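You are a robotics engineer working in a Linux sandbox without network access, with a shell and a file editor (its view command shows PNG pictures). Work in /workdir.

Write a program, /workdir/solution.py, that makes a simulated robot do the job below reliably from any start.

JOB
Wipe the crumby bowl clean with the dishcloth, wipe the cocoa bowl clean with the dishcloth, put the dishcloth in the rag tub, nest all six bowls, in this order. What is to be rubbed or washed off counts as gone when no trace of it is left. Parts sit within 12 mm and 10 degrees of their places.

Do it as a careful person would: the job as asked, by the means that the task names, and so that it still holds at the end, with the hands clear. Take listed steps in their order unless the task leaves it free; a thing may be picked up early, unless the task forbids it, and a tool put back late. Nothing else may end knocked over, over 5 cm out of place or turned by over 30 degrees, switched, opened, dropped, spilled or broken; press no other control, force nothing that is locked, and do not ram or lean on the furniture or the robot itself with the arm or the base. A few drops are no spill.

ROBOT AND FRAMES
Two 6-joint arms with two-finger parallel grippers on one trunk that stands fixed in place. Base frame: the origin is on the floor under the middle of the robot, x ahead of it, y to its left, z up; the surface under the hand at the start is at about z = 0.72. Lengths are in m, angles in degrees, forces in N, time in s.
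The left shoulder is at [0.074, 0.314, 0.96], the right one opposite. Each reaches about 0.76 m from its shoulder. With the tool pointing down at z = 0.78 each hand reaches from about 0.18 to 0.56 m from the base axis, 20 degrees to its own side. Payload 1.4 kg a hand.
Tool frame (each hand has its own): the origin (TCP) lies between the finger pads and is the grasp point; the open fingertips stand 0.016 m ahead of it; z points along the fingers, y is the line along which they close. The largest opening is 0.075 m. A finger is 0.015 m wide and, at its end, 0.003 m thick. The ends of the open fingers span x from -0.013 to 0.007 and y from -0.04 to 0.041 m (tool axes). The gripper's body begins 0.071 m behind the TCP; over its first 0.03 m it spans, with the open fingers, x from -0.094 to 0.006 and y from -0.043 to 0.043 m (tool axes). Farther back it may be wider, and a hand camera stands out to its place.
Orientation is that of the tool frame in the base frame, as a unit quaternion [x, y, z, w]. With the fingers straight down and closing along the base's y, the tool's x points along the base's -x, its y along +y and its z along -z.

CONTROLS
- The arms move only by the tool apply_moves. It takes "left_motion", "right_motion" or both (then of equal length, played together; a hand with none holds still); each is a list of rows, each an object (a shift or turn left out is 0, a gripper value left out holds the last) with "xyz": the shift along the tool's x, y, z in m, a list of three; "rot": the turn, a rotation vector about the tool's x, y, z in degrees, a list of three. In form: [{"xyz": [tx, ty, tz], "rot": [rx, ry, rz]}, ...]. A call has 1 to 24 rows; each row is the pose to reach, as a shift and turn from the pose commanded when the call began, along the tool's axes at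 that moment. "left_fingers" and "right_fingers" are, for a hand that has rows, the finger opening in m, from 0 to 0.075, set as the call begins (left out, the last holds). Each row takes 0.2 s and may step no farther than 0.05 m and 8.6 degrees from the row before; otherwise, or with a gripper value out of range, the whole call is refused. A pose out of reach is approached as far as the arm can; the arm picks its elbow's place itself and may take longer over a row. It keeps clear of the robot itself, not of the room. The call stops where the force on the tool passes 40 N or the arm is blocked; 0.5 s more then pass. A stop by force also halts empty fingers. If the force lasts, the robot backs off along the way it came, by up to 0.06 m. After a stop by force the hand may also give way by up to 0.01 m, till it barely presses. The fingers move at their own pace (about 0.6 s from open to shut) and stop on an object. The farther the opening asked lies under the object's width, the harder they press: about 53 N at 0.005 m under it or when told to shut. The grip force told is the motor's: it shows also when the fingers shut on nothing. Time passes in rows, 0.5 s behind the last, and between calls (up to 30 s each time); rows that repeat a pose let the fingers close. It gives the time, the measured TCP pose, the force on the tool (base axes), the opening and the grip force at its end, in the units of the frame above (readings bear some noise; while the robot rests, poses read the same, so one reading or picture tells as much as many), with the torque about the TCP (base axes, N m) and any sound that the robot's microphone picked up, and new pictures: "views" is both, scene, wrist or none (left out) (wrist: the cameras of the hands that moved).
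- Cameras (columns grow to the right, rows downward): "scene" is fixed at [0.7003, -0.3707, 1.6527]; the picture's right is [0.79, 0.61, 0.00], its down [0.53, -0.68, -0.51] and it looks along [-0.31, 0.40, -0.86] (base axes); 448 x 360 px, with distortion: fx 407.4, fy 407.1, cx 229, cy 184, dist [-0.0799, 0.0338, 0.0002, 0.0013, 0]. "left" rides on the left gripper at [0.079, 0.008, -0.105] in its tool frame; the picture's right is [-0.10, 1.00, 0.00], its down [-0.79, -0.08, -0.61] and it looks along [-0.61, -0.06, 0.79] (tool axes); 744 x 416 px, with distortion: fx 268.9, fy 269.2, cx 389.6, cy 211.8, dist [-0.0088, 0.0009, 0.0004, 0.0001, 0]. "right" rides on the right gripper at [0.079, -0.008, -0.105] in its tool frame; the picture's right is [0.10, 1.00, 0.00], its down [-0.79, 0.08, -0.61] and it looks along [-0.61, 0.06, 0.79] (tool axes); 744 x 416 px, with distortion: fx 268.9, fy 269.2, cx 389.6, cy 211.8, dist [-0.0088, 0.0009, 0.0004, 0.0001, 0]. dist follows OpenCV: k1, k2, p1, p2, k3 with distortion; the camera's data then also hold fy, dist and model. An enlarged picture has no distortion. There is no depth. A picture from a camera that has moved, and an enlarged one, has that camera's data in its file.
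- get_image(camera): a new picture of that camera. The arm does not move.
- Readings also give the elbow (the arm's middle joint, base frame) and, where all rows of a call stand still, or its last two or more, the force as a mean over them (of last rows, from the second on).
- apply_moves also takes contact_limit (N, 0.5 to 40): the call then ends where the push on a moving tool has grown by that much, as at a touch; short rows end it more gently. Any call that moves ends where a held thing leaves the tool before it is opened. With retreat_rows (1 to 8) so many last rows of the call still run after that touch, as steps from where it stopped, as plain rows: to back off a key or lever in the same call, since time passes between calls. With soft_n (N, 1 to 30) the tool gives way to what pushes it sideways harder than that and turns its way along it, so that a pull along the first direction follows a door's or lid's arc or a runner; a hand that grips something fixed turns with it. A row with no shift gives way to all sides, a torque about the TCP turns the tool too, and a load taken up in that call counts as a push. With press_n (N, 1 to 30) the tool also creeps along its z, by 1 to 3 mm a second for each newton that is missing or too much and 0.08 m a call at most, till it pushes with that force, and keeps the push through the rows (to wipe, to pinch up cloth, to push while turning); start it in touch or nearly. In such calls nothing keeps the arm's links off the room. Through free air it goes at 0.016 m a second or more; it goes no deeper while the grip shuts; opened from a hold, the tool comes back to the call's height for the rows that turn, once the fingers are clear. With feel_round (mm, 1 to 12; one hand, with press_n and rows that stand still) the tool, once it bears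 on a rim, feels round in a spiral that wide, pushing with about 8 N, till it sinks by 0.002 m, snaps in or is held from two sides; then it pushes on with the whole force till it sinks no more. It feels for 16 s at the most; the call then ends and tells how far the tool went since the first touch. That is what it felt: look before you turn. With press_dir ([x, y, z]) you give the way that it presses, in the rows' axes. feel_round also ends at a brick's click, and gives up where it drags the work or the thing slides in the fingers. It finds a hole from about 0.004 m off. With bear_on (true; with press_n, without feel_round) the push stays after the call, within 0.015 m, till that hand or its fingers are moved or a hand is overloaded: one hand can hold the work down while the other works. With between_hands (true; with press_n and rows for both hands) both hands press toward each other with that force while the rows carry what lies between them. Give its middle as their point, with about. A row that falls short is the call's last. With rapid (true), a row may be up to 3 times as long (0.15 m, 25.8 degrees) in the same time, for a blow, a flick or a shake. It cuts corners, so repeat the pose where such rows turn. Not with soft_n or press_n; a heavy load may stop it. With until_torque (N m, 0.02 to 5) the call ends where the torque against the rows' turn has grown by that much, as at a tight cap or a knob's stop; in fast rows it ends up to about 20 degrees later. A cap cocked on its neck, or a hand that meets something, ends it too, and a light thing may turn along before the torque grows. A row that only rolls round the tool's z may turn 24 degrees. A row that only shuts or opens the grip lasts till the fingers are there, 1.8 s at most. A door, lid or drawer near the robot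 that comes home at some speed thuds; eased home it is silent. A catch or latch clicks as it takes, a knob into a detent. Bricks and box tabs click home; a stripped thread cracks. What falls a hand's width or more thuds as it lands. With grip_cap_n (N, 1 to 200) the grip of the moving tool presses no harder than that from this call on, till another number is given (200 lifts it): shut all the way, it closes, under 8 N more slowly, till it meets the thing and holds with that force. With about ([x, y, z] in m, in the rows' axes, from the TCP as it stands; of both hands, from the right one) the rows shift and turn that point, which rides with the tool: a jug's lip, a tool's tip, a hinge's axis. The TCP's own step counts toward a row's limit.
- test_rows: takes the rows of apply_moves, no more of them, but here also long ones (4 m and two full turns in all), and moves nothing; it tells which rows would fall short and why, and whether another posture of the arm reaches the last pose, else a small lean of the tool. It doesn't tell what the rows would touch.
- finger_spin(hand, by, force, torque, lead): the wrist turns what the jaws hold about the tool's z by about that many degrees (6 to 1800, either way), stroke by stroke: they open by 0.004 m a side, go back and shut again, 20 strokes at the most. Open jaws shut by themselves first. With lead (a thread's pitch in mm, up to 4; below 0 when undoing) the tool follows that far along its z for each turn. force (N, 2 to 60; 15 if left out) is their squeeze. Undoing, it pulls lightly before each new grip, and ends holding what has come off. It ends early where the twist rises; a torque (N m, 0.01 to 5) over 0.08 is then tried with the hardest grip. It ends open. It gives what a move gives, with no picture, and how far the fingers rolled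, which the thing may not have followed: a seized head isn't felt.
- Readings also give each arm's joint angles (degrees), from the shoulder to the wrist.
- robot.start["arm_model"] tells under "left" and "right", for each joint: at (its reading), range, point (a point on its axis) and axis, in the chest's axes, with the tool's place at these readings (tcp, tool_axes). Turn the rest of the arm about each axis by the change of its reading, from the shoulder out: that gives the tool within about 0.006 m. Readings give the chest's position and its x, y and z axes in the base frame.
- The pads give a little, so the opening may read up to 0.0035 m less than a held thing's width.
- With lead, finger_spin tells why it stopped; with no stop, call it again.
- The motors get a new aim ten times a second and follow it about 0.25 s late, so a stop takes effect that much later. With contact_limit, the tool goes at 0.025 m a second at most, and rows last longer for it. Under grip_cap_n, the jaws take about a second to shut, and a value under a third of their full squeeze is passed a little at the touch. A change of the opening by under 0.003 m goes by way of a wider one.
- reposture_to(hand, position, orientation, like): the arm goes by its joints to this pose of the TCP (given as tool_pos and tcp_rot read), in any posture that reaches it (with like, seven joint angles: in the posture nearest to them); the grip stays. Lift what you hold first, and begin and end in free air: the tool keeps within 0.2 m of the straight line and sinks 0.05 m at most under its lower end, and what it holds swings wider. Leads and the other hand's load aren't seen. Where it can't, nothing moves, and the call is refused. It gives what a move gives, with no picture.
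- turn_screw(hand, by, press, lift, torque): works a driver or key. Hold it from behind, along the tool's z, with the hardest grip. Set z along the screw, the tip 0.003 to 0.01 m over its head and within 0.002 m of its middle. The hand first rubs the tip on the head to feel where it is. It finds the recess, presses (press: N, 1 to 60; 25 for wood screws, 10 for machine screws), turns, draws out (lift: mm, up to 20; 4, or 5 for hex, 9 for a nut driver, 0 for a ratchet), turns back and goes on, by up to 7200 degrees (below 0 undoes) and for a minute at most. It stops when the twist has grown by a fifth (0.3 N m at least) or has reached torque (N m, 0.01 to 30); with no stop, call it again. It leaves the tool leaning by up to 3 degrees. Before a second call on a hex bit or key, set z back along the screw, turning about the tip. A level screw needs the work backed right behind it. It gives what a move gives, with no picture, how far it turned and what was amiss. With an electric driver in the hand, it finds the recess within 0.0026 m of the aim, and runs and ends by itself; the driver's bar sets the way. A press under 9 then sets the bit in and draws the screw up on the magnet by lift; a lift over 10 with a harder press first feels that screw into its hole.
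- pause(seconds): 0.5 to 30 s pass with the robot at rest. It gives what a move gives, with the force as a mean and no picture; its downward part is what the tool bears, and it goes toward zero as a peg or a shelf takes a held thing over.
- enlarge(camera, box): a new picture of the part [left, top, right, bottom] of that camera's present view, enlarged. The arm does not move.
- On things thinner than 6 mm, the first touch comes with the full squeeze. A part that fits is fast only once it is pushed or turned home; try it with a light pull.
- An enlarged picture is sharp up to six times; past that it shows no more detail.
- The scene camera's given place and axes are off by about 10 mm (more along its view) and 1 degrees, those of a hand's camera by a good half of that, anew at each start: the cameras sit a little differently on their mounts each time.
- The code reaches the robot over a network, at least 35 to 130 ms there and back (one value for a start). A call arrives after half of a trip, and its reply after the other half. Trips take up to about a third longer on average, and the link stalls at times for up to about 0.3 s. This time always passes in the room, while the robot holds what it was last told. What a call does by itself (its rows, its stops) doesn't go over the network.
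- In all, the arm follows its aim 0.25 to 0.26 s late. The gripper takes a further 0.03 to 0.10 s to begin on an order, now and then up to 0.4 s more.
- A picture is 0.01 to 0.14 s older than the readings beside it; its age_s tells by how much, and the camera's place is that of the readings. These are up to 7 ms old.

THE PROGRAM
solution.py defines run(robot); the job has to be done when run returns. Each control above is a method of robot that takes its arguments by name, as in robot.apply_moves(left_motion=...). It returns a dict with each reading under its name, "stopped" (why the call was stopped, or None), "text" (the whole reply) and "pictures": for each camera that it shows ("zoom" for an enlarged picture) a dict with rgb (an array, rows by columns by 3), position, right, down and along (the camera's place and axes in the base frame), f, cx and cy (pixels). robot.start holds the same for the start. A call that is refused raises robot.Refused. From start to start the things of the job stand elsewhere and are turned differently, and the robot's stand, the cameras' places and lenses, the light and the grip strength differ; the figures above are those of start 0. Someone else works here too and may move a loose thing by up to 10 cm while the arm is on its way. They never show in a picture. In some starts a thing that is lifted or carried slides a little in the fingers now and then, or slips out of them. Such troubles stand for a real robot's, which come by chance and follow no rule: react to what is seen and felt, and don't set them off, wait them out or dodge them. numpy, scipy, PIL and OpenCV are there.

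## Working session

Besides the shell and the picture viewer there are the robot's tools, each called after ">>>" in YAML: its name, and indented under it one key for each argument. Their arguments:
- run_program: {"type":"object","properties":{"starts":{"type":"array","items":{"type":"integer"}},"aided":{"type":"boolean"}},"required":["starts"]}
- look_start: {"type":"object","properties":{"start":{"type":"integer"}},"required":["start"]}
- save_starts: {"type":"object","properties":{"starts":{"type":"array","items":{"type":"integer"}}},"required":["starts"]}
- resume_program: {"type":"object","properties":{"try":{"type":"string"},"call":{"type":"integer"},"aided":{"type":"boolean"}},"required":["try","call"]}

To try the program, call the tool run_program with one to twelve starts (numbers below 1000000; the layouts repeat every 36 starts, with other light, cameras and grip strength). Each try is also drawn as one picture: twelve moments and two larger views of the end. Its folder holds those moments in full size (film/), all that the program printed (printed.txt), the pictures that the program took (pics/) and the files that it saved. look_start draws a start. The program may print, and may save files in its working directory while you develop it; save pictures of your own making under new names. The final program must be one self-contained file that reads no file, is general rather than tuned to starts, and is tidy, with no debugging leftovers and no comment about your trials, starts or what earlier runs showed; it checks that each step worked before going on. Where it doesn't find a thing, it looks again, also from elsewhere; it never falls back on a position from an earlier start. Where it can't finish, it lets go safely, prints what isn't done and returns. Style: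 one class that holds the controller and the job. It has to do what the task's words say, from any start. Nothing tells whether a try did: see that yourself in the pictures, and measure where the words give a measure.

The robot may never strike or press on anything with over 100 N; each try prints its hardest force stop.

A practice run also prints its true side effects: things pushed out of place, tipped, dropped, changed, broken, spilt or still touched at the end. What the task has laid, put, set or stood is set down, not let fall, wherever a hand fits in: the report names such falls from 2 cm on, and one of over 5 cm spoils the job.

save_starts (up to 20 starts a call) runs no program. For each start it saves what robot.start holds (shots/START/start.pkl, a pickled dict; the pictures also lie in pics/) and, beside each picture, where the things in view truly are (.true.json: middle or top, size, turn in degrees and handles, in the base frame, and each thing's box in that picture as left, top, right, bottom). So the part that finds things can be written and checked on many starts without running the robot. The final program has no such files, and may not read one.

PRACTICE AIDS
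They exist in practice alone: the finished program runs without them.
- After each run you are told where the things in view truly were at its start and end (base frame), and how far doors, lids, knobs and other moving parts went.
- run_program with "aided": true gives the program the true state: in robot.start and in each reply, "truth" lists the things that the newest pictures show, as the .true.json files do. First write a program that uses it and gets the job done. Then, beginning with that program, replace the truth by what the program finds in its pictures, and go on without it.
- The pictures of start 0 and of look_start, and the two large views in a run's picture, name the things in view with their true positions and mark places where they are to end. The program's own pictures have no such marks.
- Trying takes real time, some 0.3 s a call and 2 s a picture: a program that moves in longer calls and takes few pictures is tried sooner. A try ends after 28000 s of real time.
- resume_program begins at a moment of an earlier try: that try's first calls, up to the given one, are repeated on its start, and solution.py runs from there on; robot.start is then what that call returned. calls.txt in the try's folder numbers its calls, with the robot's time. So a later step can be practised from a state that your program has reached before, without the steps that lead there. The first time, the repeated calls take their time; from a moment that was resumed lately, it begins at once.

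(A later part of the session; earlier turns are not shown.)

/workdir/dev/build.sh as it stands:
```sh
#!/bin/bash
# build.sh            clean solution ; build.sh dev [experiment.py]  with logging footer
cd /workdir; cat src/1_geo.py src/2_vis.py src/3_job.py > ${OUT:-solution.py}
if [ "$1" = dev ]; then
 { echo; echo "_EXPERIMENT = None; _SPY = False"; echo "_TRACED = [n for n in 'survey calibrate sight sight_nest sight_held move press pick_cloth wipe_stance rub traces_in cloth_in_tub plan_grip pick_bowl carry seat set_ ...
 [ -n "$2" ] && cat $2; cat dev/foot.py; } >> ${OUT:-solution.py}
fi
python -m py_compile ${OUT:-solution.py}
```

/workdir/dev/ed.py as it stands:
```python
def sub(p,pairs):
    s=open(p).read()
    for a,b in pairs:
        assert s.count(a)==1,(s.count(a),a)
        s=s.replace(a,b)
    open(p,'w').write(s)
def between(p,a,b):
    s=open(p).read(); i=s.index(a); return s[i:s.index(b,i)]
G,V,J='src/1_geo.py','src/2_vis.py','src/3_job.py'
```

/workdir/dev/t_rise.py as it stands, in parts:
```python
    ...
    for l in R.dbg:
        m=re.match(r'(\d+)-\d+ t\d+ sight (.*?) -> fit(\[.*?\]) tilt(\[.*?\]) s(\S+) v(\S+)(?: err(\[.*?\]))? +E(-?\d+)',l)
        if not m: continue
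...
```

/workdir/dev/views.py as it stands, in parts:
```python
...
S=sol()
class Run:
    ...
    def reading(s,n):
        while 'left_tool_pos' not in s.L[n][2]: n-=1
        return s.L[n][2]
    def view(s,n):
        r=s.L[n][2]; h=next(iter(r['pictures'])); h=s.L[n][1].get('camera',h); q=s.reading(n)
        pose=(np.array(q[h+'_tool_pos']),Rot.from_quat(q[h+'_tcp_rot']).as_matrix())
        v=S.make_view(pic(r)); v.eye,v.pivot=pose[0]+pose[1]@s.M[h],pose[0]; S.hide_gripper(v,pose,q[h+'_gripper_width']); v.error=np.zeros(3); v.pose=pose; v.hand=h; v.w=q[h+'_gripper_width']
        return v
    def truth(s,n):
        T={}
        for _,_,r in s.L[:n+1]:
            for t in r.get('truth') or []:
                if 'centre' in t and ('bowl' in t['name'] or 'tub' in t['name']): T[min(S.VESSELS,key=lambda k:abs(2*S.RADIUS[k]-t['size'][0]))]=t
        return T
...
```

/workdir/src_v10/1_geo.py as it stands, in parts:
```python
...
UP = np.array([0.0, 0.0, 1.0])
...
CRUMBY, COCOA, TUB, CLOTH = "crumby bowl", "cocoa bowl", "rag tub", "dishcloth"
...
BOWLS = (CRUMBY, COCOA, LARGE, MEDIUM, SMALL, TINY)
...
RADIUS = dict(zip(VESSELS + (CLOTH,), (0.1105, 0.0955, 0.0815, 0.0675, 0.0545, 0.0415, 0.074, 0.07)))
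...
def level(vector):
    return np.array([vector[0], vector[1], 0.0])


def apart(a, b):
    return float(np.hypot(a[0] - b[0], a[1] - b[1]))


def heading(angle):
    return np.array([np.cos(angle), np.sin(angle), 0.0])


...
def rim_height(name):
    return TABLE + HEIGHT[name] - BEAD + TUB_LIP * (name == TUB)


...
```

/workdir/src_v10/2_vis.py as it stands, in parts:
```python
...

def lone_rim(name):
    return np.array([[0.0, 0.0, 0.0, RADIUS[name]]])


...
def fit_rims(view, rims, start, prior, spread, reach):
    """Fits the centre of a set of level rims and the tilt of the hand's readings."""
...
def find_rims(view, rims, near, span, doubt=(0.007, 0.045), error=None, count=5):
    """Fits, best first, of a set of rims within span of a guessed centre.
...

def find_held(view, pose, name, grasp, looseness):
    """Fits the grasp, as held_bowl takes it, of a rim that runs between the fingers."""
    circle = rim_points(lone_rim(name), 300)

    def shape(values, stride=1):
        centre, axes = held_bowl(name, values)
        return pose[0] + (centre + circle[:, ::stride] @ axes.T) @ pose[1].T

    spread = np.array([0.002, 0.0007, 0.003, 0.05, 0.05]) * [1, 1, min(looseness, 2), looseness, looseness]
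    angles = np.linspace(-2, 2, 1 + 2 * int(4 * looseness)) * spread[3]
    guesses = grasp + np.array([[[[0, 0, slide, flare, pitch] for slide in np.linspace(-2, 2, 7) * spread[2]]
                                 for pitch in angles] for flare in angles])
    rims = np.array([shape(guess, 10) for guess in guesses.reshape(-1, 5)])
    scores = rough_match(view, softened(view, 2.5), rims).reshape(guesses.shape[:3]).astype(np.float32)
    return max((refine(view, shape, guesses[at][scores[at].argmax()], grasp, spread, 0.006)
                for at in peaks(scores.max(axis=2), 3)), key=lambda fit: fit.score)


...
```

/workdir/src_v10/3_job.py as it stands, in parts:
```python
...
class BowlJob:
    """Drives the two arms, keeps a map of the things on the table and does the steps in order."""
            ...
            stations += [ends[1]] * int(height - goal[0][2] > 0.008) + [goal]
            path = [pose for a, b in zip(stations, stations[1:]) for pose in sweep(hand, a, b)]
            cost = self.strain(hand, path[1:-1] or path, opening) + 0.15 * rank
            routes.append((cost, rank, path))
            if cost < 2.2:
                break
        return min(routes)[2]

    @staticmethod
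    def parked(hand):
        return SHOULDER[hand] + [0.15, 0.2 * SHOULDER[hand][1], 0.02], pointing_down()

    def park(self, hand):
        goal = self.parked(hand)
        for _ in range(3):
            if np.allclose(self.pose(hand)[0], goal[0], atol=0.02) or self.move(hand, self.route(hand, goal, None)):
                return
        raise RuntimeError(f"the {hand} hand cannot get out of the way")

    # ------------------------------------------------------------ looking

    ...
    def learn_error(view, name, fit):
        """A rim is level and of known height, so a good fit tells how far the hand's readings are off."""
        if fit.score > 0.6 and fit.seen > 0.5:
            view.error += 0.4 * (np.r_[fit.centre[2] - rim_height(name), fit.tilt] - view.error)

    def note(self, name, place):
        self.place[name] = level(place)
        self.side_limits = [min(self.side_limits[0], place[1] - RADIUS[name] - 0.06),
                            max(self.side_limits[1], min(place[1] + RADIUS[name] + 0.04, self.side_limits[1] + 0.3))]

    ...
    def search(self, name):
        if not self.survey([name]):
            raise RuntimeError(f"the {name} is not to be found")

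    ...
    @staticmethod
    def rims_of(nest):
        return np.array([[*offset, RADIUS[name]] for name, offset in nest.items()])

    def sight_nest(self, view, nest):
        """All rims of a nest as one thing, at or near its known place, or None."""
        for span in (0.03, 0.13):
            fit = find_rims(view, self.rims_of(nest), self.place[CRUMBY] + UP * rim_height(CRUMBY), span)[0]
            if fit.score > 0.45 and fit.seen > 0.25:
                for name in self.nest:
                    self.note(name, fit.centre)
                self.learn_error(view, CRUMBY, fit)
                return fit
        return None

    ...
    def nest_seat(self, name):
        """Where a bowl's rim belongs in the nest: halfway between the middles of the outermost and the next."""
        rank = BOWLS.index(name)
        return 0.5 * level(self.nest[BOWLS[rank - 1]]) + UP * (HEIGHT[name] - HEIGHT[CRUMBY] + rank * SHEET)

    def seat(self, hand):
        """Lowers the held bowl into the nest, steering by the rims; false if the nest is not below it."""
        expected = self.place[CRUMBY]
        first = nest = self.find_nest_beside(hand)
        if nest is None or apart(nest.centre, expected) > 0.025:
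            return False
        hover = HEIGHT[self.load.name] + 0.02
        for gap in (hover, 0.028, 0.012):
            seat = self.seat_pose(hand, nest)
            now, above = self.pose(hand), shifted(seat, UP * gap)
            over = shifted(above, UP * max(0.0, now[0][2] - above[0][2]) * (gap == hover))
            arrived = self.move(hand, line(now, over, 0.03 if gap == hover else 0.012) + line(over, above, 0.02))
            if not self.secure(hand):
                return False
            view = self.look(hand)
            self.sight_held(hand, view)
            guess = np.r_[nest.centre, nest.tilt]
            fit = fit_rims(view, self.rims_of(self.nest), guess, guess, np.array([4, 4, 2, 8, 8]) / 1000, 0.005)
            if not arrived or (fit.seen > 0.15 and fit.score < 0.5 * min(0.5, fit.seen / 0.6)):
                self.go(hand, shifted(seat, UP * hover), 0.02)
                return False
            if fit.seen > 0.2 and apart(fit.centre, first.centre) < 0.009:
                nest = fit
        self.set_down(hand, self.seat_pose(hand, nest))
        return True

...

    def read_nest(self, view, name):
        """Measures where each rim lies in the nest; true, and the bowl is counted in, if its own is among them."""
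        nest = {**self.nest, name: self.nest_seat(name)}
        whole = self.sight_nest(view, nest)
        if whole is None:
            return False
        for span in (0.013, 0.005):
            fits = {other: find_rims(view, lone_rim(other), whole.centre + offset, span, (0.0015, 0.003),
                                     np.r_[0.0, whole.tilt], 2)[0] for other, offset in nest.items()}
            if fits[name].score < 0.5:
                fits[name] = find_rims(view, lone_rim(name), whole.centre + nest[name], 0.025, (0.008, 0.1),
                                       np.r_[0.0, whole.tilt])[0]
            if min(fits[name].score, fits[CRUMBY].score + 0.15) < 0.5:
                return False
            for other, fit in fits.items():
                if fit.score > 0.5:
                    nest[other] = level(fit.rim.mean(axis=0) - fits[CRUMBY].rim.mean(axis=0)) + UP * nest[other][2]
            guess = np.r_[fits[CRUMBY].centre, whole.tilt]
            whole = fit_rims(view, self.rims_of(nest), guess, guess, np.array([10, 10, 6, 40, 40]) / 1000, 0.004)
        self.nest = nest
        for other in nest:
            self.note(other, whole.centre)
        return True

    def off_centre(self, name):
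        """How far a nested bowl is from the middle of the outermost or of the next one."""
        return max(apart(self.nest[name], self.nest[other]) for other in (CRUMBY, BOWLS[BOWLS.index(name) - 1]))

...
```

```bash
cd /workdir && cat dev/foot.py; cat dev/rl.py; cat dev/nestset.py; cat dev/t_nest3.py; sed -n 205,240p runs/031_start218/dbg.txt | cut -c1-240; sed -n 279,283p runs/031_start218/dbg.txt | cut -c1-240;  sed -n 336,340p runs/031_start218/dbg.txt | cut -c1-240
```

```text
# ======== dev footer
import pickle as _pk, time as _tm, traceback as _tb
_dbg = open('dbg.txt', 'w', buffering=1)
def _fmt(v):
    if isinstance(v, SimpleNamespace):
        if hasattr(v, 'score') and hasattr(v, 'centre'): return f"fit{np.round(v.centre*1000,1).tolist()} tilt{np.round(np.degrees(v.tilt),1).tolist()} s{v.score:.2f} v{v.seen:.2f}"
        if hasattr(v, 'area'): return f"cloth{np.round(v.centre[:2],3)} a{v.area:.4f} w{v.whole:.2f}"
        return 'view'
    if isinstance(v, np.ndarray): return str(np.round(v, 3).tolist()) if v.size <= 6 else f'arr{len(v)}'
    if isinstance(v, dict): return '{' + '; '.join(f'{k[:6]}:{_fmt(x)}' for k, x in v.items()) + '}'
    if isinstance(v, (tuple, list)): return '(' + ', '.join(_fmt(x) for x in v[:6]) + ')'
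    if isinstance(v, (float, np.floating)): return f'{v:.3f}'
    return str(v)[:40]
class _Rec:
    def __init__(s, robot):
        s._r = robot; s.start = robot.start; s.Refused = robot.Refused; s.n = 0; s.truth = {}; s.t = 0
        s.f = open('log.pkl', 'wb') if getattr(robot, 'replay', False) is not True else None
        s._put('start', {}, robot.start)
    def _put(s, name, k, r):
        for t in r.get('truth') or []:
            if 'centre' in t and (('bowl' in t['name']) or 'tub' in t['name'] or 'cloth' in t['name']):
                key = CLOTH if 'cloth' in t['name'] else min(VESSELS, key=lambda n: abs(2 * RADIUS[n] - t['size'][0]))
                s.truth[key] = t
        s.t = r.get('time', s.t)
        if s.f:
            r = dict(r); r['pictures'] = {c: dict(p, rgb=None) for c, p in (r.get('pictures') or {}).items()}
            _pk.dump((name, k, r), s.f); s.f.flush()
    def __getattr__(s, name):
        def call(**k):
            r = getattr(s._r, name)(**k); s.n += 1; s._put(name, k, r)
            odd = r.get('stopped') or [f'{a}: {b}' for a, b in r.items() if 'out of reach' in a]
            if odd: print(s.n, '!!', str(odd)[:230], file=_dbg)
            for a, b in r.items():
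                if 'sound' in a or 'heard' in a: print(s.n, 'SOUND', a, b, file=_dbg)
            return r
        return call
def _trace(name):
    f = getattr(BowlJob, name)
    def g(self, *a, **k):
        rb = self.robot; n0 = rb.n
        r = f(self, *a, **k); extra = ''
        if _SPY and name in ('let_go', 'set_down'): rb.get_image(camera='scene')
        nm = next((x for x in a if isinstance(x, str) and x in RADIUS), None)
        if name == 'sight' and r is not None and nm in rb.truth:
            extra = f"err{np.round((r.centre - rb.truth[nm]['centre'] - UP * (HEIGHT[nm] / 2 - BEAD)) * 1000, 1).tolist()}"
        if name in ('read_nest', 'nudge', 'sits_in_nest', 'set_down', 'let_go') and CRUMBY in rb.truth:
            c = np.array(rb.truth[CRUMBY]['centre'])
            extra = f'TRUE {c[:2].tolist()} ' + ' '.join(f"{np.round((np.array(rb.truth[b]['centre']) - c) * 1000).astype(int).tolist()}t{rb.truth[b]['tilt']}" for b in BOWLS[1:] if b in rb.truth and apart(rb.truth[b]['centre'], c) < .06)
        shown = _fmt(r)
        if name in ('sits_in_nest', 'read_nest'): shown += ' ' + ' '.join(f"{np.round(x[:2] * 1000).astype(int).tolist()}" for n, x in self.nest.items() if n != CRUMBY)
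        if name in ('sight_nest', 'seat_pose') and (r is not None) and CRUMBY in rb.truth:
            ft = r if name == 'sight_nest' else a[1]; shown = _fmt(ft); extra = f"err{np.round((ft.centre - rb.truth[CRUMBY]['centre'] - UP * (HEIGHT[CRUMBY] / 2 - BEAD)) * 1000, 1).tolist()}"
        if name == 'sight_held': extra = f"p{np.round(self.load.grasp[:3] * 1000, 1).tolist()} a{np.round(np.degrees(self.load.grasp[3:]), 1).tolist()} w{self.opening(a[0])} F{self.reading[a[0] + '_grip_force']}"
        if name == 'move': shown = f"{r} err{np.round((self.pose(a[0])[0] - a[1][-1][0]) * 1000, 1).tolist()} z{self.pose(a[0])[0][2]} w{self.opening(a[0])}"; a = a[:1]
        if name == 'press': shown = f"{r} {self.pose(a[0])[0].tolist()} F{self.reading[a[0] + '_force']} w{self.opening(a[0])}"; a = a[:2]
        if name == 'survey': extra = ' '.join(f"{n[:3]}{np.round((p - rb.truth[n]['centre'])[:2] * 1000).astype(int).tolist() if n in rb.truth else np.round(p[:2], 3).tolist()}" for n, p in self.place.items())
        if name in ('sight', 'sight_nest'): extra += ' E' + ' '.join(f'{e[0] * 1000:.0f},{np.degrees(e[1]):.1f},{np.degrees(e[2]):.1f}' for e in [a[0].error])
        if name == 'secure' and r: return r
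        if name == 'calibrate': extra = _fmt(self.mount[a[0]] * 1000)
        print(f"{n0}-{rb.n} t{rb.t:.0f} {name}", *[_fmt(x) for x in a if isinstance(x, (str, float, int))], '->', shown, extra, file=_dbg)
        return r
    setattr(BowlJob, name, g)
for _n in _TRACED: _trace(_n)
def run(robot):
    try: (_EXPERIMENT or BowlJob.run)(BowlJob(_Rec(robot)))
    except Exception: _tb.print_exc(file=_dbg); raise
    print('cpu', round(_tm.process_time()), file=_dbg)
import pickle,glob,json,cv2,numpy as np,sys,os,importlib.util
def load(d):
    L=[]
    files=sorted(f for f in glob.glob(f'runs/{d}/pics/*.png') if '/000_' not in f)
    if not os.path.exists(f'runs/{d}/log.pkl'):
        L=[('start',{},{})]
        for line in open(f'runs/{d}/calls.txt'):
            n=line.split()[3]; r={}
            if n in ('get_image','enlarge'):
                f=files.pop(0); r={'pictures':{f[:-4].split('_')[-1]:dict(json.load(open(f[:-3]+'json')),file=f)}}
            L.append((n,{},r))
        return L
    with open(f'runs/{d}/log.pkl','rb') as f:
        while True:
            try: L.append(pickle.load(f))
            except Exception: break
    for n,k,r in L:
        for c,p in r['pictures'].items(): p['file']=f'runs/{d}/pics/000_{c}.png' if n=='start' else files.pop(0) if files else None
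    return L
def pic(r,c=None):
    c=c or next(iter(r['pictures'])); p=r['pictures'][c]; return dict(p,rgb=cv2.imread(p['file'])[...,::-1].copy())
def sol():
    os.system('OUT=/tmp/clean.py dev/build.sh')
    spec=importlib.util.spec_from_file_location('S','/tmp/clean.py'); S=importlib.util.module_from_spec(spec); spec.loader.exec_module(S); return S
def mosaic(ims,out,ncol=2,w=744):
    ims=[cv2.resize(i,(w,int(i.shape[0]*w/i.shape[1])),interpolation=cv2.INTER_AREA) for i in ims]; h=max(i.shape[0] for i in ims)
    M=np.zeros((h*((len(ims)+ncol-1)//ncol),w*ncol,3),np.uint8)
    for k,i in enumerate(ims): M[k//ncol*h:k//ncol*h+i.shape[0],k%ncol*w:k%ncol*w+w]=i
    cv2.imwrite(out,M[...,::-1])
def label(im,t):
    im=np.ascontiguousarray(im); cv2.putText(im,str(t),(5,22),0,0.7,(255,255,0),2); return im
if __name__=='__main__':
    L=load(sys.argv[1]); ns=list(map(int,sys.argv[3:])); nc=int(sys.argv[2])
    mosaic([label((255*(pic(L[n][2])['rgb']/255)**0.75).astype(np.uint8),n) for n in ns],'dev/a.png',nc,744 if nc<3 else 1500//nc)
import sys; sys.path.insert(0,'dev')
from views import *
def nest_views(runs=None):
    out=[]
    for run in runs or sorted(d for d in os.listdir('runs') if d[:3] in ('009','010','013')):
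        try: R=Run(run)
        except Exception as e: continue
        for n,(name,k,r) in enumerate(R.L):
            if name!='get_image' or k['camera']=='scene' or k['camera'] not in R.M: continue
            q=R.reading(n); h=k['camera']
            if q[h+'_gripper_width']<0.07: continue
            T=R.truth(n)
            if S.CRUMBY not in T: continue
            c=np.array(T[S.CRUMBY]['centre'])
            names=[b for b in S.BOWLS if b in T and S.apart(T[b]['centre'],c)<0.02]
            if len(names)<2 or names!=list(S.BOWLS[:len(names)]): continue
            if S.apart(q[h+'_tool_pos'],c)>0.16 or q[h+'_tool_pos'][2]>0.96: continue
            out.append((run,n,R,names,T))
    return out
if __name__=='__main__':
    V=nest_views(); print(len(V))
    from collections import Counter; print(Counter(v[0] for v in V))
import sys,time; sys.path.insert(0,'dev')
from nestset import *
import inspect
depth=S.BowlJob.nest_depth
src=inspect.getsource(S.band_match); orig=S.band_match
def variant(a,b,c,d):
    s=src.replace("np.roll(power / norm + 0.35 * blue, -8, 1) - 0.3 *",f"np.roll({a}*power / norm + {b} * blue, -8, 1) - {c} *").replace("+ 0.4 * np.roll",f"+ {d} * np.roll")
    assert s!=src
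    ns=dict(S.__dict__); exec(s,ns); return ns['band_match']
VAR={'orig':orig,'signed':variant(0,0,0.3,0.8),'signed+blue':variant(0,0.35,0.3,0.8),'half':variant(0.4,0.2,0.3,0.8),'inner':variant(0,0,0,1.2),'half2':variant(0.6,0.35,0.3,1.0)}
g=np.random.default_rng(1); E={k:[] for k in VAR}
for run,n,R,names,T in nest_views():
    v=R.view(n); c=np.array(T[S.CRUMBY]['centre'])
    tr=np.array([(np.array(T[b]['centre'])-c)[:2] for b in names])
    near=S.level(c)+S.level(g.normal(size=2))*0.008+S.UP*S.rim_height(S.CRUMBY)
    off=np.vstack([tr[:-1]+g.normal(size=(len(names)-1,2))*0.002,tr[-2:-1]]); off[0]=0
    for k,f in VAR.items():
        S.band_match=f
        rims=np.array([[*o,depth(b)[2],S.RADIUS[b]] for o,b in zip(off,names)])
        fit=S.find_rims(v,rims,near,0.03,doubt=(0.008,0.06))[0]
        for it in range(2):
            singles=[S.find_rims(v,S.lone_rim(b),fit.centre+r[:3],0.012 if it==0 else 0.005,(0.0015,0.003),np.r_[0,fit.tilt],count=2)[0] for b,r in zip(names,rims)]
            for r,f in zip(rims,singles): r[:2]=(f.centre-fit.centre)[:2]
            centre=fit.centre+S.level(rims[0]); rims[:,:2]-=rims[0,:2].copy()
            gs=np.r_[centre,fit.tilt]; fit=S.fit_rims(v,rims,gs,gs,np.array([.01,.01,.006,.04,.04]),0.004)
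        e=(rims[:,:2]-tr)*1000
        E[k].append([np.linalg.norm(e[-1]),np.linalg.norm(e[-1]-e[-2]),singles[0].score,singles[-1].score])
for k in E: print(k,np.round(np.percentile(np.array(E[k]),[0,50,90,100],axis=0).T,2).tolist())
151-152 t230 move left -> True err[4.4, -3.3, 4.1] z0.7857 w0.0067 
152-153 t231 move left -> True err[4.7, -2.8, 3.8] z0.7855 w0.0067 
153-154 t233 let_go left 0.016 -> None TRUE [0.576, -0.023] [2, 2, 5]t5 [7, 9, 8]t3
154-155 t234 move left -> True err[1.7, -1.1, -1.3] z0.7925 w0.0154 
155-156 t236 move left -> True err[-8.9, 6.0, -15.0] z0.84 w0.0156 
145-156 t236 set_down left -> None TRUE [0.567, -0.014] [-3, 6, -1]t0 [3, 12, 1]t2
137-156 t236 seat left -> True 
126-156 t236 transfer large prep bowl -> True 
156-157 t237 move left -> True err[4.3, -1.8, 5.1] z0.9188 w0.075 
158-158 t237 sight_nest -> fit[584.6, -25.5, 772.7] tilt[-1.3, 2.6] s0.48 v0.89 err[17.6, -11.5, -4.8] E3,-2.5,4.7
158-158 t237 read_nest large prep bowl -> True [9, -7] [-9, -7] TRUE [0.567, -0.014] [-3, 6, -1]t0 [3, 12, 1]t2
158-159 t241 move left -> True err[-2.2, 0.5, 1.7] z0.9817 w0.075 
159-160 t244 move right -> True err[-3.3, 3.4, -6.7] z0.8304 w0.0 
161-161 t244 sight_nest -> fit[579.1, 14.8, 786.1] tilt[-0.5, 3.0] s0.55 v0.43 err[12.1, 28.8, 8.6] E11,-0.5,3.9
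161-162 t246 move right -> True err[-1.2, -1.2, 2.0] z0.7732 w0.0 
164-165 t250 move right -> True err[0.0, -1.7, -2.7] z0.8504 w0.0 
158-165 t250 nudge large prep bowl -> None TRUE [0.574, -0.009] [10, 7, 2]t2 [20, 13, 4]t5
165-166 t251 move right -> True err[0.6, 0.5, 0.8] z0.9126 w0.075 
167-167 t251 sight_nest -> None  E11,-0.5,3.9
167-167 t251 read_nest large prep bowl -> False [9, -7] [-9, -7] TRUE [0.574, -0.009] [10, 7, 2]t2 [20, 13, 4]t5
167-169 t259 move right -> True err[-1.7, -1.0, -1.7] z0.9202 w0.075 
170-170 t259 sight_nest -> None  E11,-0.5,3.9
170-170 t259 read_nest large prep bowl -> False [9, -7] [-9, -7] TRUE [0.574, -0.009] [10, 7, 2]t2 [20, 13, 4]t5
170-170 t259 sight_nest -> None  E11,-0.5,3.9
170-171 t264 move right -> True err[-0.5, 1.1, 4.0] z0.984 w0.075 
172-173 t266 move right -> True err[5.8, 0.0, -3.1] z0.9769 w0.075 
174-175 t270 move right -> True err[-6.0, -0.1, 2.7] z0.9827 w0.075 
175-176 t271 move left -> True err[1.5, -1.0, 1.3] z0.9813 w0.075 
177-178 t273 move left -> True err[6.0, 0.8, -1.3] z0.9787 w0.075 
170-179 t273 survey -> True dis[32, 8] lar[-15, 11] tin[-10, 1] coc[-5, 17] sma[-6, -7] rag[-9, 3] cru[-8, -9] med[0, 7]
170-179 t273 search crumby bowl -> None 
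179-180 t278 move left -> True err[-7.7, 1.5, -1.9] z0.9511 w0.075 
181-181 t278 sight_nest -> None  E-2,-1.2,5.3
181-181 t278 read_nest large prep bowl -> False [9, -7] [-9, -7] TRUE [0.574, -0.009] [10, 7, 2]t2 [20, 13, 4]t5
156-181 t278 sits_in_nest large prep bowl -> True [9, -7] [-9, -7] TRUE [0.574, -0.009] [10, 7, 2]t2 [20, 13, 4]t5
181-181 t278 plan_grip medium prep bowl -> (left, 2.880, -1, 0.785) 
181-213 t320 transfer medium prep bowl -> True 
213-214 t322 move left -> True err[-0.4, -0.2, -9.6] z0.897 w0.0751 
215-215 t322 sight_nest -> fit[551.0, -37.0, 768.8] tilt[-2.1, 6.1] s0.47 v0.88 err[-10.0, -26.0, -8.7] E-2,-1.2,5.3
215-215 t322 read_nest medium prep bowl -> True [14, 6] [-6, -3] [0, 22] TRUE [0.561, -0.011] [-5, -1, -1]t0 [-11, 1, -1]t0 [-10, 1, -1]t0
215-216 t327 move left -> True err[1.0, 2.6, -2.1] z0.9779 w0.0751 
230-258 t381 transfer small prep bowl -> True 
258-259 t383 move left -> True err[-3.1, 0.5, 0.3] z0.9069 w0.0751 
260-260 t383 sight_nest -> fit[550.7, -39.8, 774.4] tilt[0.4, 4.1] s0.48 v0.90 err[-10.3, -28.8, -3.1] E1,-1.8,5.8
260-260 t383 read_nest small prep bowl -> True [-6, 3] [5, 13] [5, 8] [1, 28] TRUE [0.561, -0.011] [-5, -1, -1]t0 [-8, 0, -1]t0 [-12, 4, -1]t0 [-8, 7, -1]t0
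260-261 t388 move left -> True err[3.3, 1.7, -0.9] z0.9791 w0.0751 
```

```bash
cd /workdir && OMP_NUM_THREADS=1 python dev/rl.py 031_start218 2 158 167 215 220 260 269
```

```text
(no output)
```

View /workdir/dev/a.png

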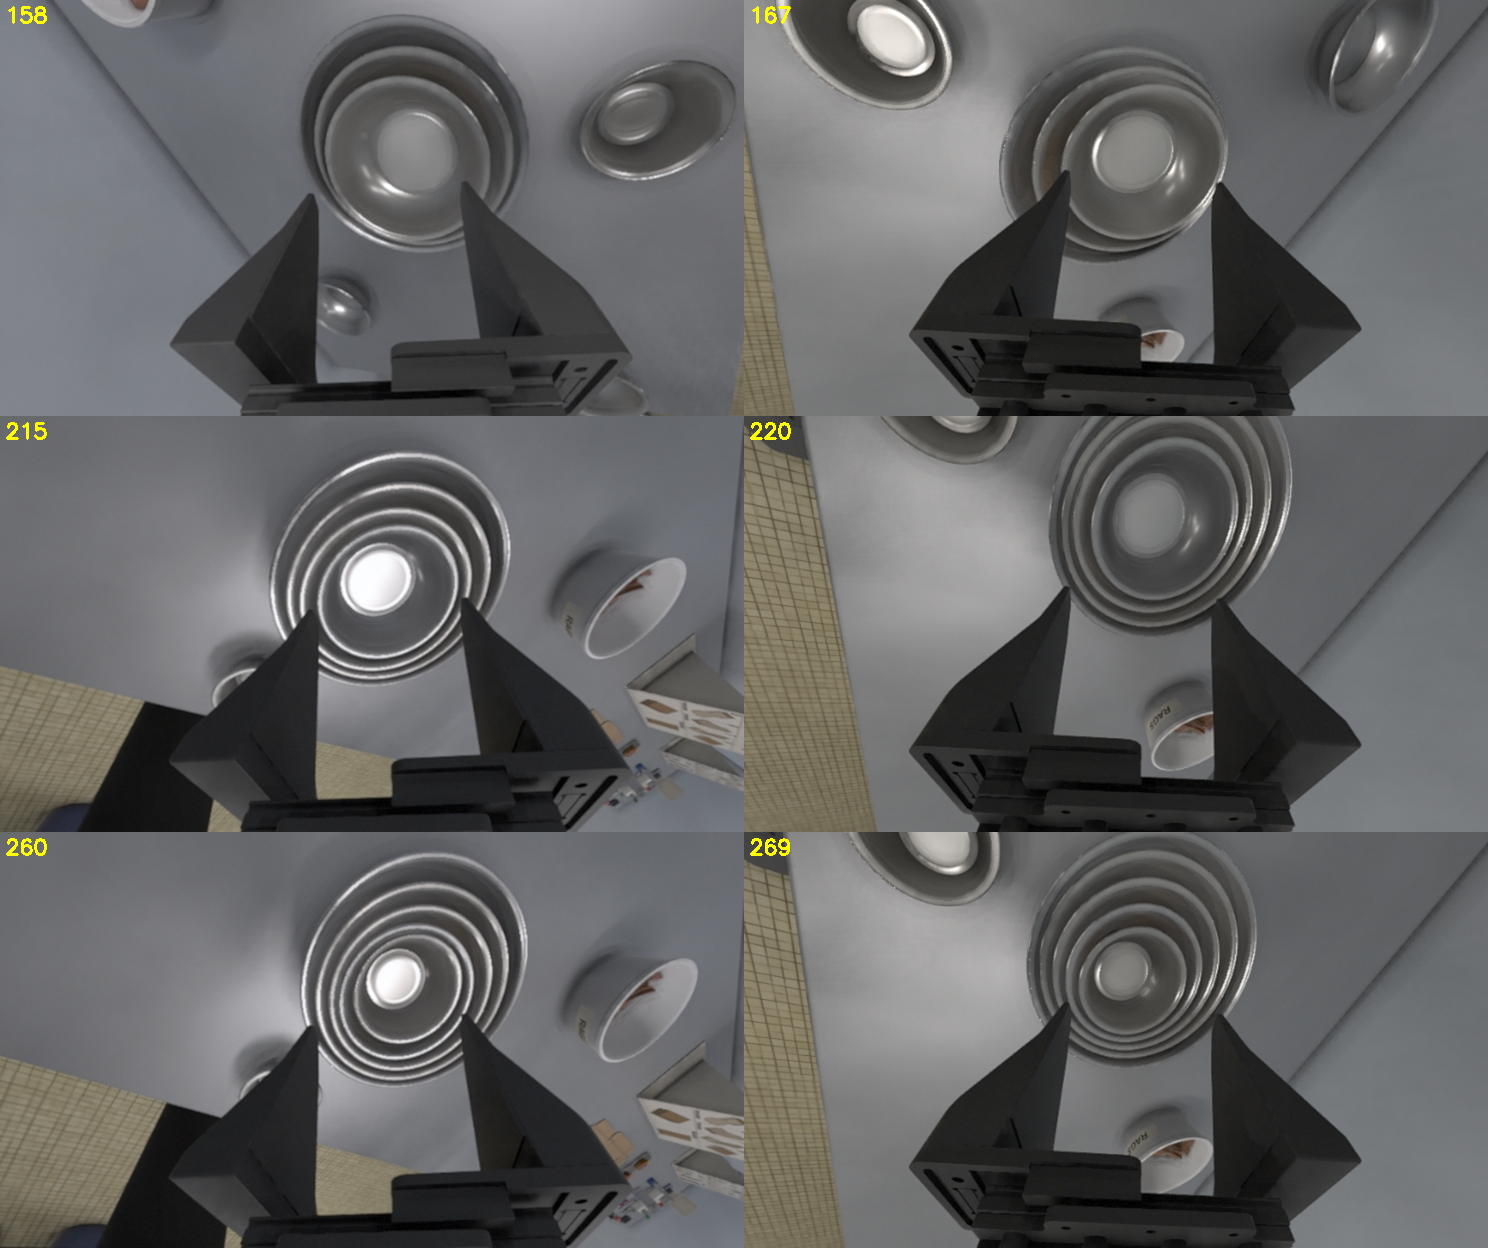

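```bash
cd /workdir && nproc && cat > dev/t_read.py <<'E'
"""replays logged read_nest calls; state before = previous logged nest / error"""
import sys,re,time; sys.path.insert(0,'dev')
from views import *
from multiprocessing import Pool
def cases(run):
    R=Run(run); out=[]; nest=[]; E={'left':np.zeros(3),'right':np.zeros(3)}; place=None; hist=[]
    for line in R.dbg:
        m=re.match(r'(\d+)-(\d+) t\d+ (\w+) ',line)
        if not m: continue
        n=int(m[2])
        if m[3] in('sight','sight_nest'):
            k=n
            while R.L[k][0]!='get_image': k-=1
            h=R.L[k][1]['camera']; e=np.array(eval(line.split(' E')[-1]))*[.001,np.pi/180,np.pi/180]
            f=re.search(r'fit(\[.*?\])',line)
            hist.append((n,h,E[h].copy(),place))
            E[h]=e
            if f and (m[3]=='sight_nest' or 'crumby' in line): place=np.array(eval(f[1]))/1000
        if m[3]=='read_nest':
            name=re.search(r'read_nest (.*?) ->',line)[1]
            first=[x for x in hist if x[0]==n][0]
            got=[np.array(eval(x))/1000 for x in re.findall(r'\[.*?\]',line.split('TRUE')[0])]
            T=R.truth(n); c=np.array(T[S.CRUMBY]['centre']); k=S.BOWLS.index(name)
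            true=[np.array(T[b]['centre'])-c for b in S.BOWLS[1:k+1]]
            out.append(dict(run=run,n=n,name=name,prev=nest,error=first[2],place=first[3],true=true,c=c,tilts=[T[b]['tilt'] for b in S.BOWLS[1:k+1]]))
            nest=got
    return out
def job(c):
    J=S.BowlJob(S.SimpleNamespace(start={}))
    J.place={b:S.level(c['place']) for b in S.BOWLS}
    for b,o in zip(S.BOWLS[1:],c['prev']): J.nest[b]=np.r_[o,J.nest_seat(b)[2]]
    return J
_R={}
def one(c):
    R=_R.setdefault(c['run'],None) or Run(c['run']); _R[c['run']]=R
    v=R.view(c['n']); v.error=c['error'].copy(); J=job(c); t=time.process_time()
    ok=J.read_nest(v,c['name']); t=time.process_time()-t
    err=[1000*S.apart(J.nest[b],o) for b,o in zip(S.BOWLS[1:],c['true'])] if ok else []
    g=np.r_[J.place[S.CRUMBY]+S.UP*(S.rim_height(S.CRUMBY)+v.error[0]),v.error[1:]]
    sc=S.find_rims(v,J.rims_of(J.nest),J.place[S.CRUMBY]+S.UP*S.rim_height(S.CRUMBY),0.006,count=1)[0].score if ok else 0
    return ok,err,sc,t
if __name__=='__main__':
    runs=sorted(d for d in os.listdir('runs') if os.path.exists(f'runs/{d}/log.pkl') and glob.glob(f'runs/{d}/pics/*.png') and int(d[:3])>=29)
    C=[c for r in runs for c in cases(r)]; pickle.dump(C,open('dev/read_cases.pkl','wb'))
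    with Pool(os.cpu_count()) as p: res=p.map(one,C,chunksize=4)
    for c,(ok,err,sc,t) in zip(C,res):
        if not ok or max(err)>4.5 or sc<0.6: print(c['run'],c['n'],c['name'],ok,np.round(err,1),round(sc,2),c['tilts'])
    e=[max(r[1]) for r in res if r[0]]; print(len(C),'ok',len(e),'err pct',np.round(np.percentile(e,[50,90,97,100]),1),'score',np.round(np.percentile([r[2] for r in res if r[0]],[0,5,10,50]),2),'cpu',np.round(np.mean([r[3] for r in res]),2))
E
export OMP_NUM_THREADS=1; time python dev/t_read.py
```

```text
2
030_start146 140 cocoa bowl True [0.9] 0.54 [0]
031_start218 158 large prep bowl True [18.4 21.6] 0.39 [0, 2]
031_start218 167 large prep bowl False [] 0 [2, 5]
031_start218 170 large prep bowl False [] 0 [2, 5]
031_start218 181 large prep bowl False [] 0 [2, 5]
031_start218 215 medium prep bowl True [21.2  5.6 25. ] 0.48 [0, 0, 0]
031_start218 260 small prep bowl True [12.7 12.2  1.5  6.9] 0.5 [0, 0, 0, 0]
95 ok 92 err pct [ 2.4  4.   6.7 25. ] score [0.39 0.68 0.75 0.85] cpu 0.34
real	0m21.810s
user	0m40.122s
sys	0m0.996s
```

```bash
cd /workdir && PYTHONPATH=dev python - <<'E'
from ed import *
s=open(J).read()
a=s.index("    def read_nest(self, view, name):"); b=s.index("    def off_centre(self, name):")
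new='''    def read_nest(self, view, name):
        """Measures where each rim lies in the nest; true, and the bowl is counted in, if its own is among them.

        Rims pass for their neighbours, so several first guesses are followed up and the best whole is kept.
        """
        expected, readings = {**self.nest, name: self.nest_seat(name)}, []
        near = self.place[CRUMBY] + UP * rim_height(CRUMBY)
        for span, rims in product((0.04, 0.13), (rims_of(expected), lone_rim(CRUMBY))):
            readings += [find_nested(view, expected, guess) for guess in find_rims(view, rims, near, span)[:2]]
            best = max(readings, key=lambda reading: reading.score)
            if best.score > 0.7:
                break
        if best.score < 0.5:
            return False
        self.nest = best.nest
        self.learn_error(view, CRUMBY, best)
        for other in self.nest:
            self.note(other, best.centre)
        return True

'''
open(J,'w').write(s[:a]+new+s[b:])
sub(J,[('''    @staticmethod
    def rims_of(nest):
        return np.array([[*offset, RADIUS[name]] for name, offset in nest.items()])

''',''),
("fit = find_rims(view, self.rims_of(nest),","fit = find_rims(view, rims_of(nest),"),
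("fit_rims(view, self.rims_of(self.nest),","fit_rims(view, rims_of(self.nest),")])
sub(V,[('''def lone_rim(name):
    return np.array([[0.0, 0.0, 0.0, RADIUS[name]]])
''','''def rims_of(nest):
    return np.array([[*offset, RADIUS[name]] for name, offset in nest.items()])


def lone_rim(name):
    return rims_of({name: np.zeros(3)})
'''),
('''def find_held(view''','''def find_nested(view, expected, whole):
    """From a guess of the whole nest, fits each rim inside the one before, then the whole with these offsets.

    The score is nil unless the outermost and the innermost rim, which may sit askew, are both found.
    """
    nest, innermost = dict(expected), list(expected)[-1]
    for span in (0.013, 0.005):
        fits, error, before = {}, np.r_[0.0, whole.tilt], whole.centre
        for name, offset in nest.items():
            near = whole.centre + offset if span < 0.01 else np.r_[before[:2], whole.centre[2] + offset[2]]
            fit = find_rims(view, lone_rim(name), near, span, (0.0015, 0.003), error, 2)[0]
            if fit.score < 0.5 and name == innermost:
                fit = find_rims(view, lone_rim(name), near, 0.025, (0.008, 0.1), error)[0]
            fits[name] = fit
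            if fit.score > 0.5:
                nest[name] = level(fit.rim.mean(axis=0) - fits[CRUMBY].rim.mean(axis=0)) + UP * offset[2]
                before = fit.centre
        guess = np.r_[fits[CRUMBY].centre, whole.tilt]
        whole = fit_rims(view, rims_of(nest), guess, guess, np.array([10, 10, 6, 40, 40]) / 1000, 0.004)
    whole.nest, whole.parts = nest, [fit.score for fit in fits.values()]
    whole.raw = whole.score
    whole.score *= min(fits[innermost].score, fits[CRUMBY].score + 0.15) > 0.5
    return whole


def find_held(view''')])
E
export OMP_NUM_THREADS=1; time python dev/t_read.py
```

```text
multiprocessing.pool.RemoteTraceback: 
"""
Traceback (most recent call last):
  File "/workdir/dev/t_read.py", line 40, in one
    sc=S.find_rims(v,J.rims_of(J.nest),J.place[S.CRUMBY]+S.UP*S.rim_height(S.CRUMBY),0.006,count=1)[0].score if ok else 0
                     ^^^^^^^^^
AttributeError: 'BowlJob' object has no attribute 'rims_of'
"""

The above exception was the direct cause of the following exception:

Traceback (most recent call last):
  File "/workdir/dev/t_read.py", line 45, in <module>
    with Pool(os.cpu_count()) as p: res=p.map(one,C,chunksize=4)
                                        ~~~~~^^^^^^^^^^^^^^^^^^^
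AttributeError: 'BowlJob' object has no attribute 'rims_of'

real	0m8.522s
user	0m15.239s
sys	0m0.317s
```

```bash
cd /workdir && python - <<'E'
s=open('dev/t_read.py').read()
a=s.index("_R={}")
s=s[:a]+'''_R={}; MODE=os.environ.get('MODE','')
def one(c):
    R=_R.setdefault(c['run'],None) or Run(c['run']); _R[c['run']]=R
    v=R.view(c['n']); c=dict(c); g=np.random.default_rng(c['n']+len(MODE)); name=c['name']
    if 'shake' in MODE:
        c['error']=c['error']+g.normal(size=3)*[.005,.03,.03]; c['place']=c['place']+g.normal(size=3)*.012
        c['prev']=[o+g.normal(size=2)*.005 for o in c['prev']]
    if 'far' in MODE: c['place']=c['place']+S.heading(g.uniform(0,7))*.08
    if 'absent' in MODE:
        if name==S.TINY: return False,[],0,0,[]
        name=S.BOWLS[S.BOWLS.index(name)+1]; c['prev']=[o[:2] for o in c['true']]
    v.error=c['error'].copy(); J=job(c); t=time.process_time(); seen=[]
    if hasattr(S,'find_nested'):
        f=getattr(S,'_fn',S.find_nested); S._fn=f
        S.find_nested=lambda *a: seen.append(f(*a)) or seen[-1]
    ok=J.read_nest(v,name); t=time.process_time()-t
    err=[1000*S.apart(J.nest[b],o) for b,o in zip(S.BOWLS[1:],c['true'])] if ok else []
    b=max(seen,key=lambda f:(f.score,getattr(f,'raw',0))) if seen else S.SimpleNamespace(score=1)
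    return ok,err,getattr(b,'raw',b.score),t,getattr(b,'parts',[])
if __name__=='__main__':
    runs=sorted(d for d in os.listdir('runs') if os.path.exists(f'runs/{d}/log.pkl') and glob.glob(f'runs/{d}/pics/*.png') and 29<=int(d[:3])<=31)
    C=[c for r in runs for c in cases(r)]; pickle.dump(C,open('dev/read_cases.pkl','wb'))
    with Pool(os.cpu_count()) as p: res=p.map(one,C,chunksize=4)
    for c,(ok,err,sc,t,parts) in zip(C,res):
        if (ok if 'absent' in MODE else not ok or max(err)>4.8 or sc<0.6): print(c['run'],c['n'],c['name'],ok,np.round(err,1),round(sc,2),np.round(parts,2),c['tilts'])
    e=[max(r[1]) for r in res if r[0]] or [0]; print(MODE,len(C),'ok',sum(r[0] for r in res),'err pct',np.round(np.percentile(e,[50,90,97,100]),1),'score',np.round(np.percentile([r[2] for r in res if r[0]] or [0],[0,5,10,50]),2),'cpu',np.round(np.mean([r[3] for r in res]),2))
'''
open('dev/t_read.py','w').write(s)
E
export OMP_NUM_THREADS=1; for m in "" shake far absent; do MODE=$m python dev/t_read.py; done
```

```text
031_start218 170 large prep bowl True [3.7 5.1] 0.71 [0.46 0.83 0.85] [2, 5]
031_start218 181 large prep bowl True [5.  5.2] 0.64 [0.69 0.67 0.59] [2, 5]
 95 ok 95 err pct [2.3 3.9 4.5 5.2] score [0.64 0.72 0.76 0.86] cpu 0.63
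030_start146 140 cocoa bowl True [18.9] 0.56 [0.7  0.91] [0]
031_start20 137 large prep bowl True [9.  9.1] 0.72 [0.39 0.68 0.68] [0, 0]
031_start218 181 large prep bowl True [4.9 4.5] 0.63 [0.69 0.54 0.59] [2, 5]
shake 95 ok 95 err pct [ 2.5  4.1  4.8 18.9] score [0.56 0.71 0.74 0.86] cpu 0.75
030_start146 211 medium prep bowl True [ 3.4 14.2 15.4] 0.72 [0.4  0.59 0.92 0.92] [0, 0, 0]
030_start146 267 tiny prep bowl True [17.7 18.5 18.  17.9 18.9] 0.86 [0.36 0.99 0.98 0.97 0.96 0.93] [0, 0, 0, 0, 0]
030_start253 140 large prep bowl True [17.2  0.7] 0.78 [0.91 0.5  1.01] [0, 0]
030_start289 211 small prep bowl True [22.  19.3 18.4 18.8] 0.75 [0.35 0.52 0.94 0.95 0.9 ] [0, 0, 0, 0]
030_start74 127 large prep bowl True [17.8  2.2] 0.71 [0.71 0.56 1.  ] [0, 0]
031_start171 237 small prep bowl True [ 2.8 17.1  1.4  0.6] 0.78 [0.93 0.41 0.51 0.9  0.99] [0, 0, 0, 0]
031_start20 193 small prep bowl True [19.  18.7 18.8 18.9] 0.8 [0.35 0.58 1.02 1.03 1.03] [0, 0, 0, 0]
031_start20 219 tiny prep bowl True [16.1  2.9  3.5  1.7  2. ] 0.71 [0.78 0.51 0.65 0.64 0.72 0.64] [0, 0, 0, 0, 0]
031_start218 126 cocoa bowl True [11.5] 0.73 [0.44 0.98] [0]
031_start218 167 large prep bowl True [3.1 5.4] 0.61 [0.71 0.68 0.81] [2, 5]
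031_start218 181 large prep bowl True [3.8 5.9] 0.69 [0.45 0.76 0.86] [2, 5]
031_start218 215 medium prep bowl True [ 1.3 12.   7.3] 0.65 [0.75 0.75 0.71 0.62] [0, 0, 0]
031_start218 260 small prep bowl True [1.8 4.  7.1 8.1] 0.65 [0.78 0.77 0.67 0.63 0.64] [0, 0, 0, 0]
031_start218 306 tiny prep bowl True [13.7 13.4 13.3 13.4 13.1] 0.86 [0.42 0.94 0.95 0.95 0.94 0.9 ] [0, 0, 0, 0, 0]
031_start74 164 large prep bowl True [5.9 1.6] 0.71 [0.65 0.76 0.64] [0, 0]
far 95 ok 95 err pct [ 2.5 11.8 18.  22. ] score [0.61 0.7  0.72 0.84] cpu 1.57
030_start146 131 cocoa bowl True [1.9] 0.59 [0.77 0.99 0.68] [0]
030_start146 140 cocoa bowl True [0.9] 0.63 [0.92 0.99 0.63] [0]
030_start146 175 large prep bowl True [1.1 1.4] 0.7 [0.93 0.98 0.99 0.5 ] [0, 0]
030_start218 121 cocoa bowl True [2.1] 0.54 [0.73 0.94 0.57] [0]
030_start253 105 cocoa bowl True [2.1] 0.59 [0.78 0.98 0.62] [0]
030_start253 140 large prep bowl True [0.3 0.9] 0.7 [0.9  1.   1.01 0.52] [0, 0]
030_start254 89 cocoa bowl True [1.7] 0.59 [0.77 0.99 0.7 ] [0]
030_start254 97 cocoa bowl True [2.7] 0.6 [0.83 1.   0.6 ] [0]
030_start254 133 large prep bowl True [0.6 1.4] 0.76 [0.96 0.99 1.01 0.52] [0, 0]
030_start289 104 cocoa bowl True [2.9] 0.58 [0.77 0.95 0.61] [0]
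030_start289 112 cocoa bowl True [0.1] 0.56 [0.74 0.92 0.55] [0]
030_start289 141 large prep bowl True [2.  2.3] 0.65 [0.68 0.94 0.94 0.52] [0, 0]
030_start74 99 cocoa bowl True [1.4] 0.58 [0.85 1.02 0.65] [0]
031_start170 87 cocoa bowl True [1.9] 0.57 [0.71 0.94 0.57] [0]
031_start171 153 cocoa bowl True [3.9] 0.5 [0.65 0.89 0.58] [0]
031_start20 137 large prep bowl True [2.5 2.6] 0.66 [0.67 0.95 0.96 0.51] [0, 0]
031_start20 166 medium prep bowl True [0.2 0.3 1.4] 0.84 [1.01 1.03 1.01 1.03 0.51] [0, 0, 0]
031_start218 126 cocoa bowl True [2.8] 0.58 [0.74 0.95 0.67] [0]
031_start243 147 cocoa bowl True [3.7] 0.51 [0.65 0.87 0.5 ] [0]
031_start253 105 cocoa bowl True [3.1] 0.56 [0.73 0.98 0.61] [0]
031_start253 141 large prep bowl True [1.4 1.4] 0.68 [0.77 0.98 0.98 0.5 ] [0, 0]
031_start261 118 cocoa bowl True [1.9] 0.62 [0.71 0.99 0.57] [0]
031_start74 111 cocoa bowl True [1.] 0.57 [0.74 1.03 0.69] [0]
031_start74 164 large prep bowl True [1.1 0.9] 0.69 [0.72 1.   0.98 0.53] [0, 0]
absent 95 ok 24 err pct [1.9 3.  3.8 3.9] score [0.5  0.51 0.55 0.59] cpu 3.56
```

```bash
cd /workdir && PYTHONPATH=dev python - <<'E'
from ed import *
s=open(V).read()
a=s.index("def find_nested("); b=s.index("def find_held(view")
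new='''def find_nested(view, expected, whole):
    """From a guess of the whole nest, fits each rim inside the one before, then the whole with these offsets.

    The weakest rim makes half of the score. The innermost may sit askew; unless it is found, the score is nil.
    """
    nest, innermost = dict(expected), list(expected)[-1]
    for span, chained in ((0.013, True), (0.005, False)):
        fits, error, before = {}, np.r_[0.0, whole.tilt], whole.centre
        for name, offset in nest.items():
            near = np.r_[before[:2], whole.centre[2] + offset[2]] if chained else whole.centre + offset
            fit = find_rims(view, lone_rim(name), near, span, (0.0015, 0.003), error, 2)[0]
            if fit.score < 0.5 and name == innermost:
                askew = find_rims(view, lone_rim(name), near, 0.025, (0.008, 0.1), error)
                fit = next((other for other in askew if abs((other.rim - fit.rim)[:, 2].mean()) < 0.016), fit)
            fits[name] = fit
            if fit.score > 0.5:
                nest[name] = level((fit.rim - fits[CRUMBY].rim).mean(axis=0)) + UP * offset[2]
                before = fit.centre
        guess = np.r_[fits[CRUMBY].centre, whole.tilt]
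        whole = fit_rims(view, rims_of(nest), guess, guess, np.array([10, 10, 6, 40, 40]) / 1000, 0.004)
    whole.nest, whole.parts = nest, [fit.score for fit in fits.values()]
    whole.score = (fits[innermost].score > 0.5) * (whole.score + min(fit.score for fit in fits.values())) / 2
    return whole


'''
open(V,'w').write(s[:a]+new+s[b:])
E
export OMP_NUM_THREADS=1; for m in "" shake far absent; do MODE=$m python dev/t_read.py; done
```

```text
031_start218 167 large prep bowl True [ 0.7 18.7] 0.63 [0.68 0.72 0.8 ] [2, 5]
031_start218 170 large prep bowl True [3.7 5.1] 0.58 [0.46 0.83 0.85] [2, 5]
031_start218 181 large prep bowl True [5.  5.2] 0.62 [0.69 0.67 0.59] [2, 5]
 95 ok 95 err pct [ 2.3  3.9  4.6 18.7] score [0.58 0.69 0.71 0.8 ] cpu 0.74
030_start146 140 cocoa bowl False [] 0.0 [0.68 0.41] [0]
031_start170 87 cocoa bowl True [3.] 0.58 [0.64 0.58] [0]
031_start20 137 large prep bowl True [ 0.6 15.8] 0.62 [0.64 0.61 0.6 ] [0, 0]
031_start218 181 large prep bowl True [4.9 4.5] 0.59 [0.69 0.54 0.59] [2, 5]
shake 95 ok 94 err pct [ 2.5  4.1  4.3 15.8] score [0.58 0.65 0.7  0.79] cpu 0.84
031_start218 167 large prep bowl True [3.6 5.3] 0.64 [0.71 0.65 0.82] [2, 5]
031_start218 170 large prep bowl True [3.6 4.7] 0.59 [0.48 0.82 0.83] [2, 5]
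031_start218 181 large prep bowl True [5.  5.1] 0.61 [0.7  0.58 0.61] [2, 5]
031_start218 215 medium prep bowl True [ 1.3 12.   7.3] 0.63 [0.75 0.75 0.71 0.62] [0, 0, 0]
031_start218 260 small prep bowl True [1.8 4.  7.1 8.1] 0.64 [0.78 0.77 0.67 0.63 0.64] [0, 0, 0, 0]
far 95 ok 95 err pct [ 2.4  4.   5.1 12. ] score [0.59 0.66 0.71 0.78] cpu 1.79
031_start20 166 medium prep bowl True [0.3 0.4 1.4] 0.67 [1.01 1.03 1.01 1.04 0.5 ] [0, 0, 0]
absent 95 ok 1 err pct [1.4 1.4 1.4 1.4] score [0.67 0.67 0.67 0.67] cpu 3.65
```

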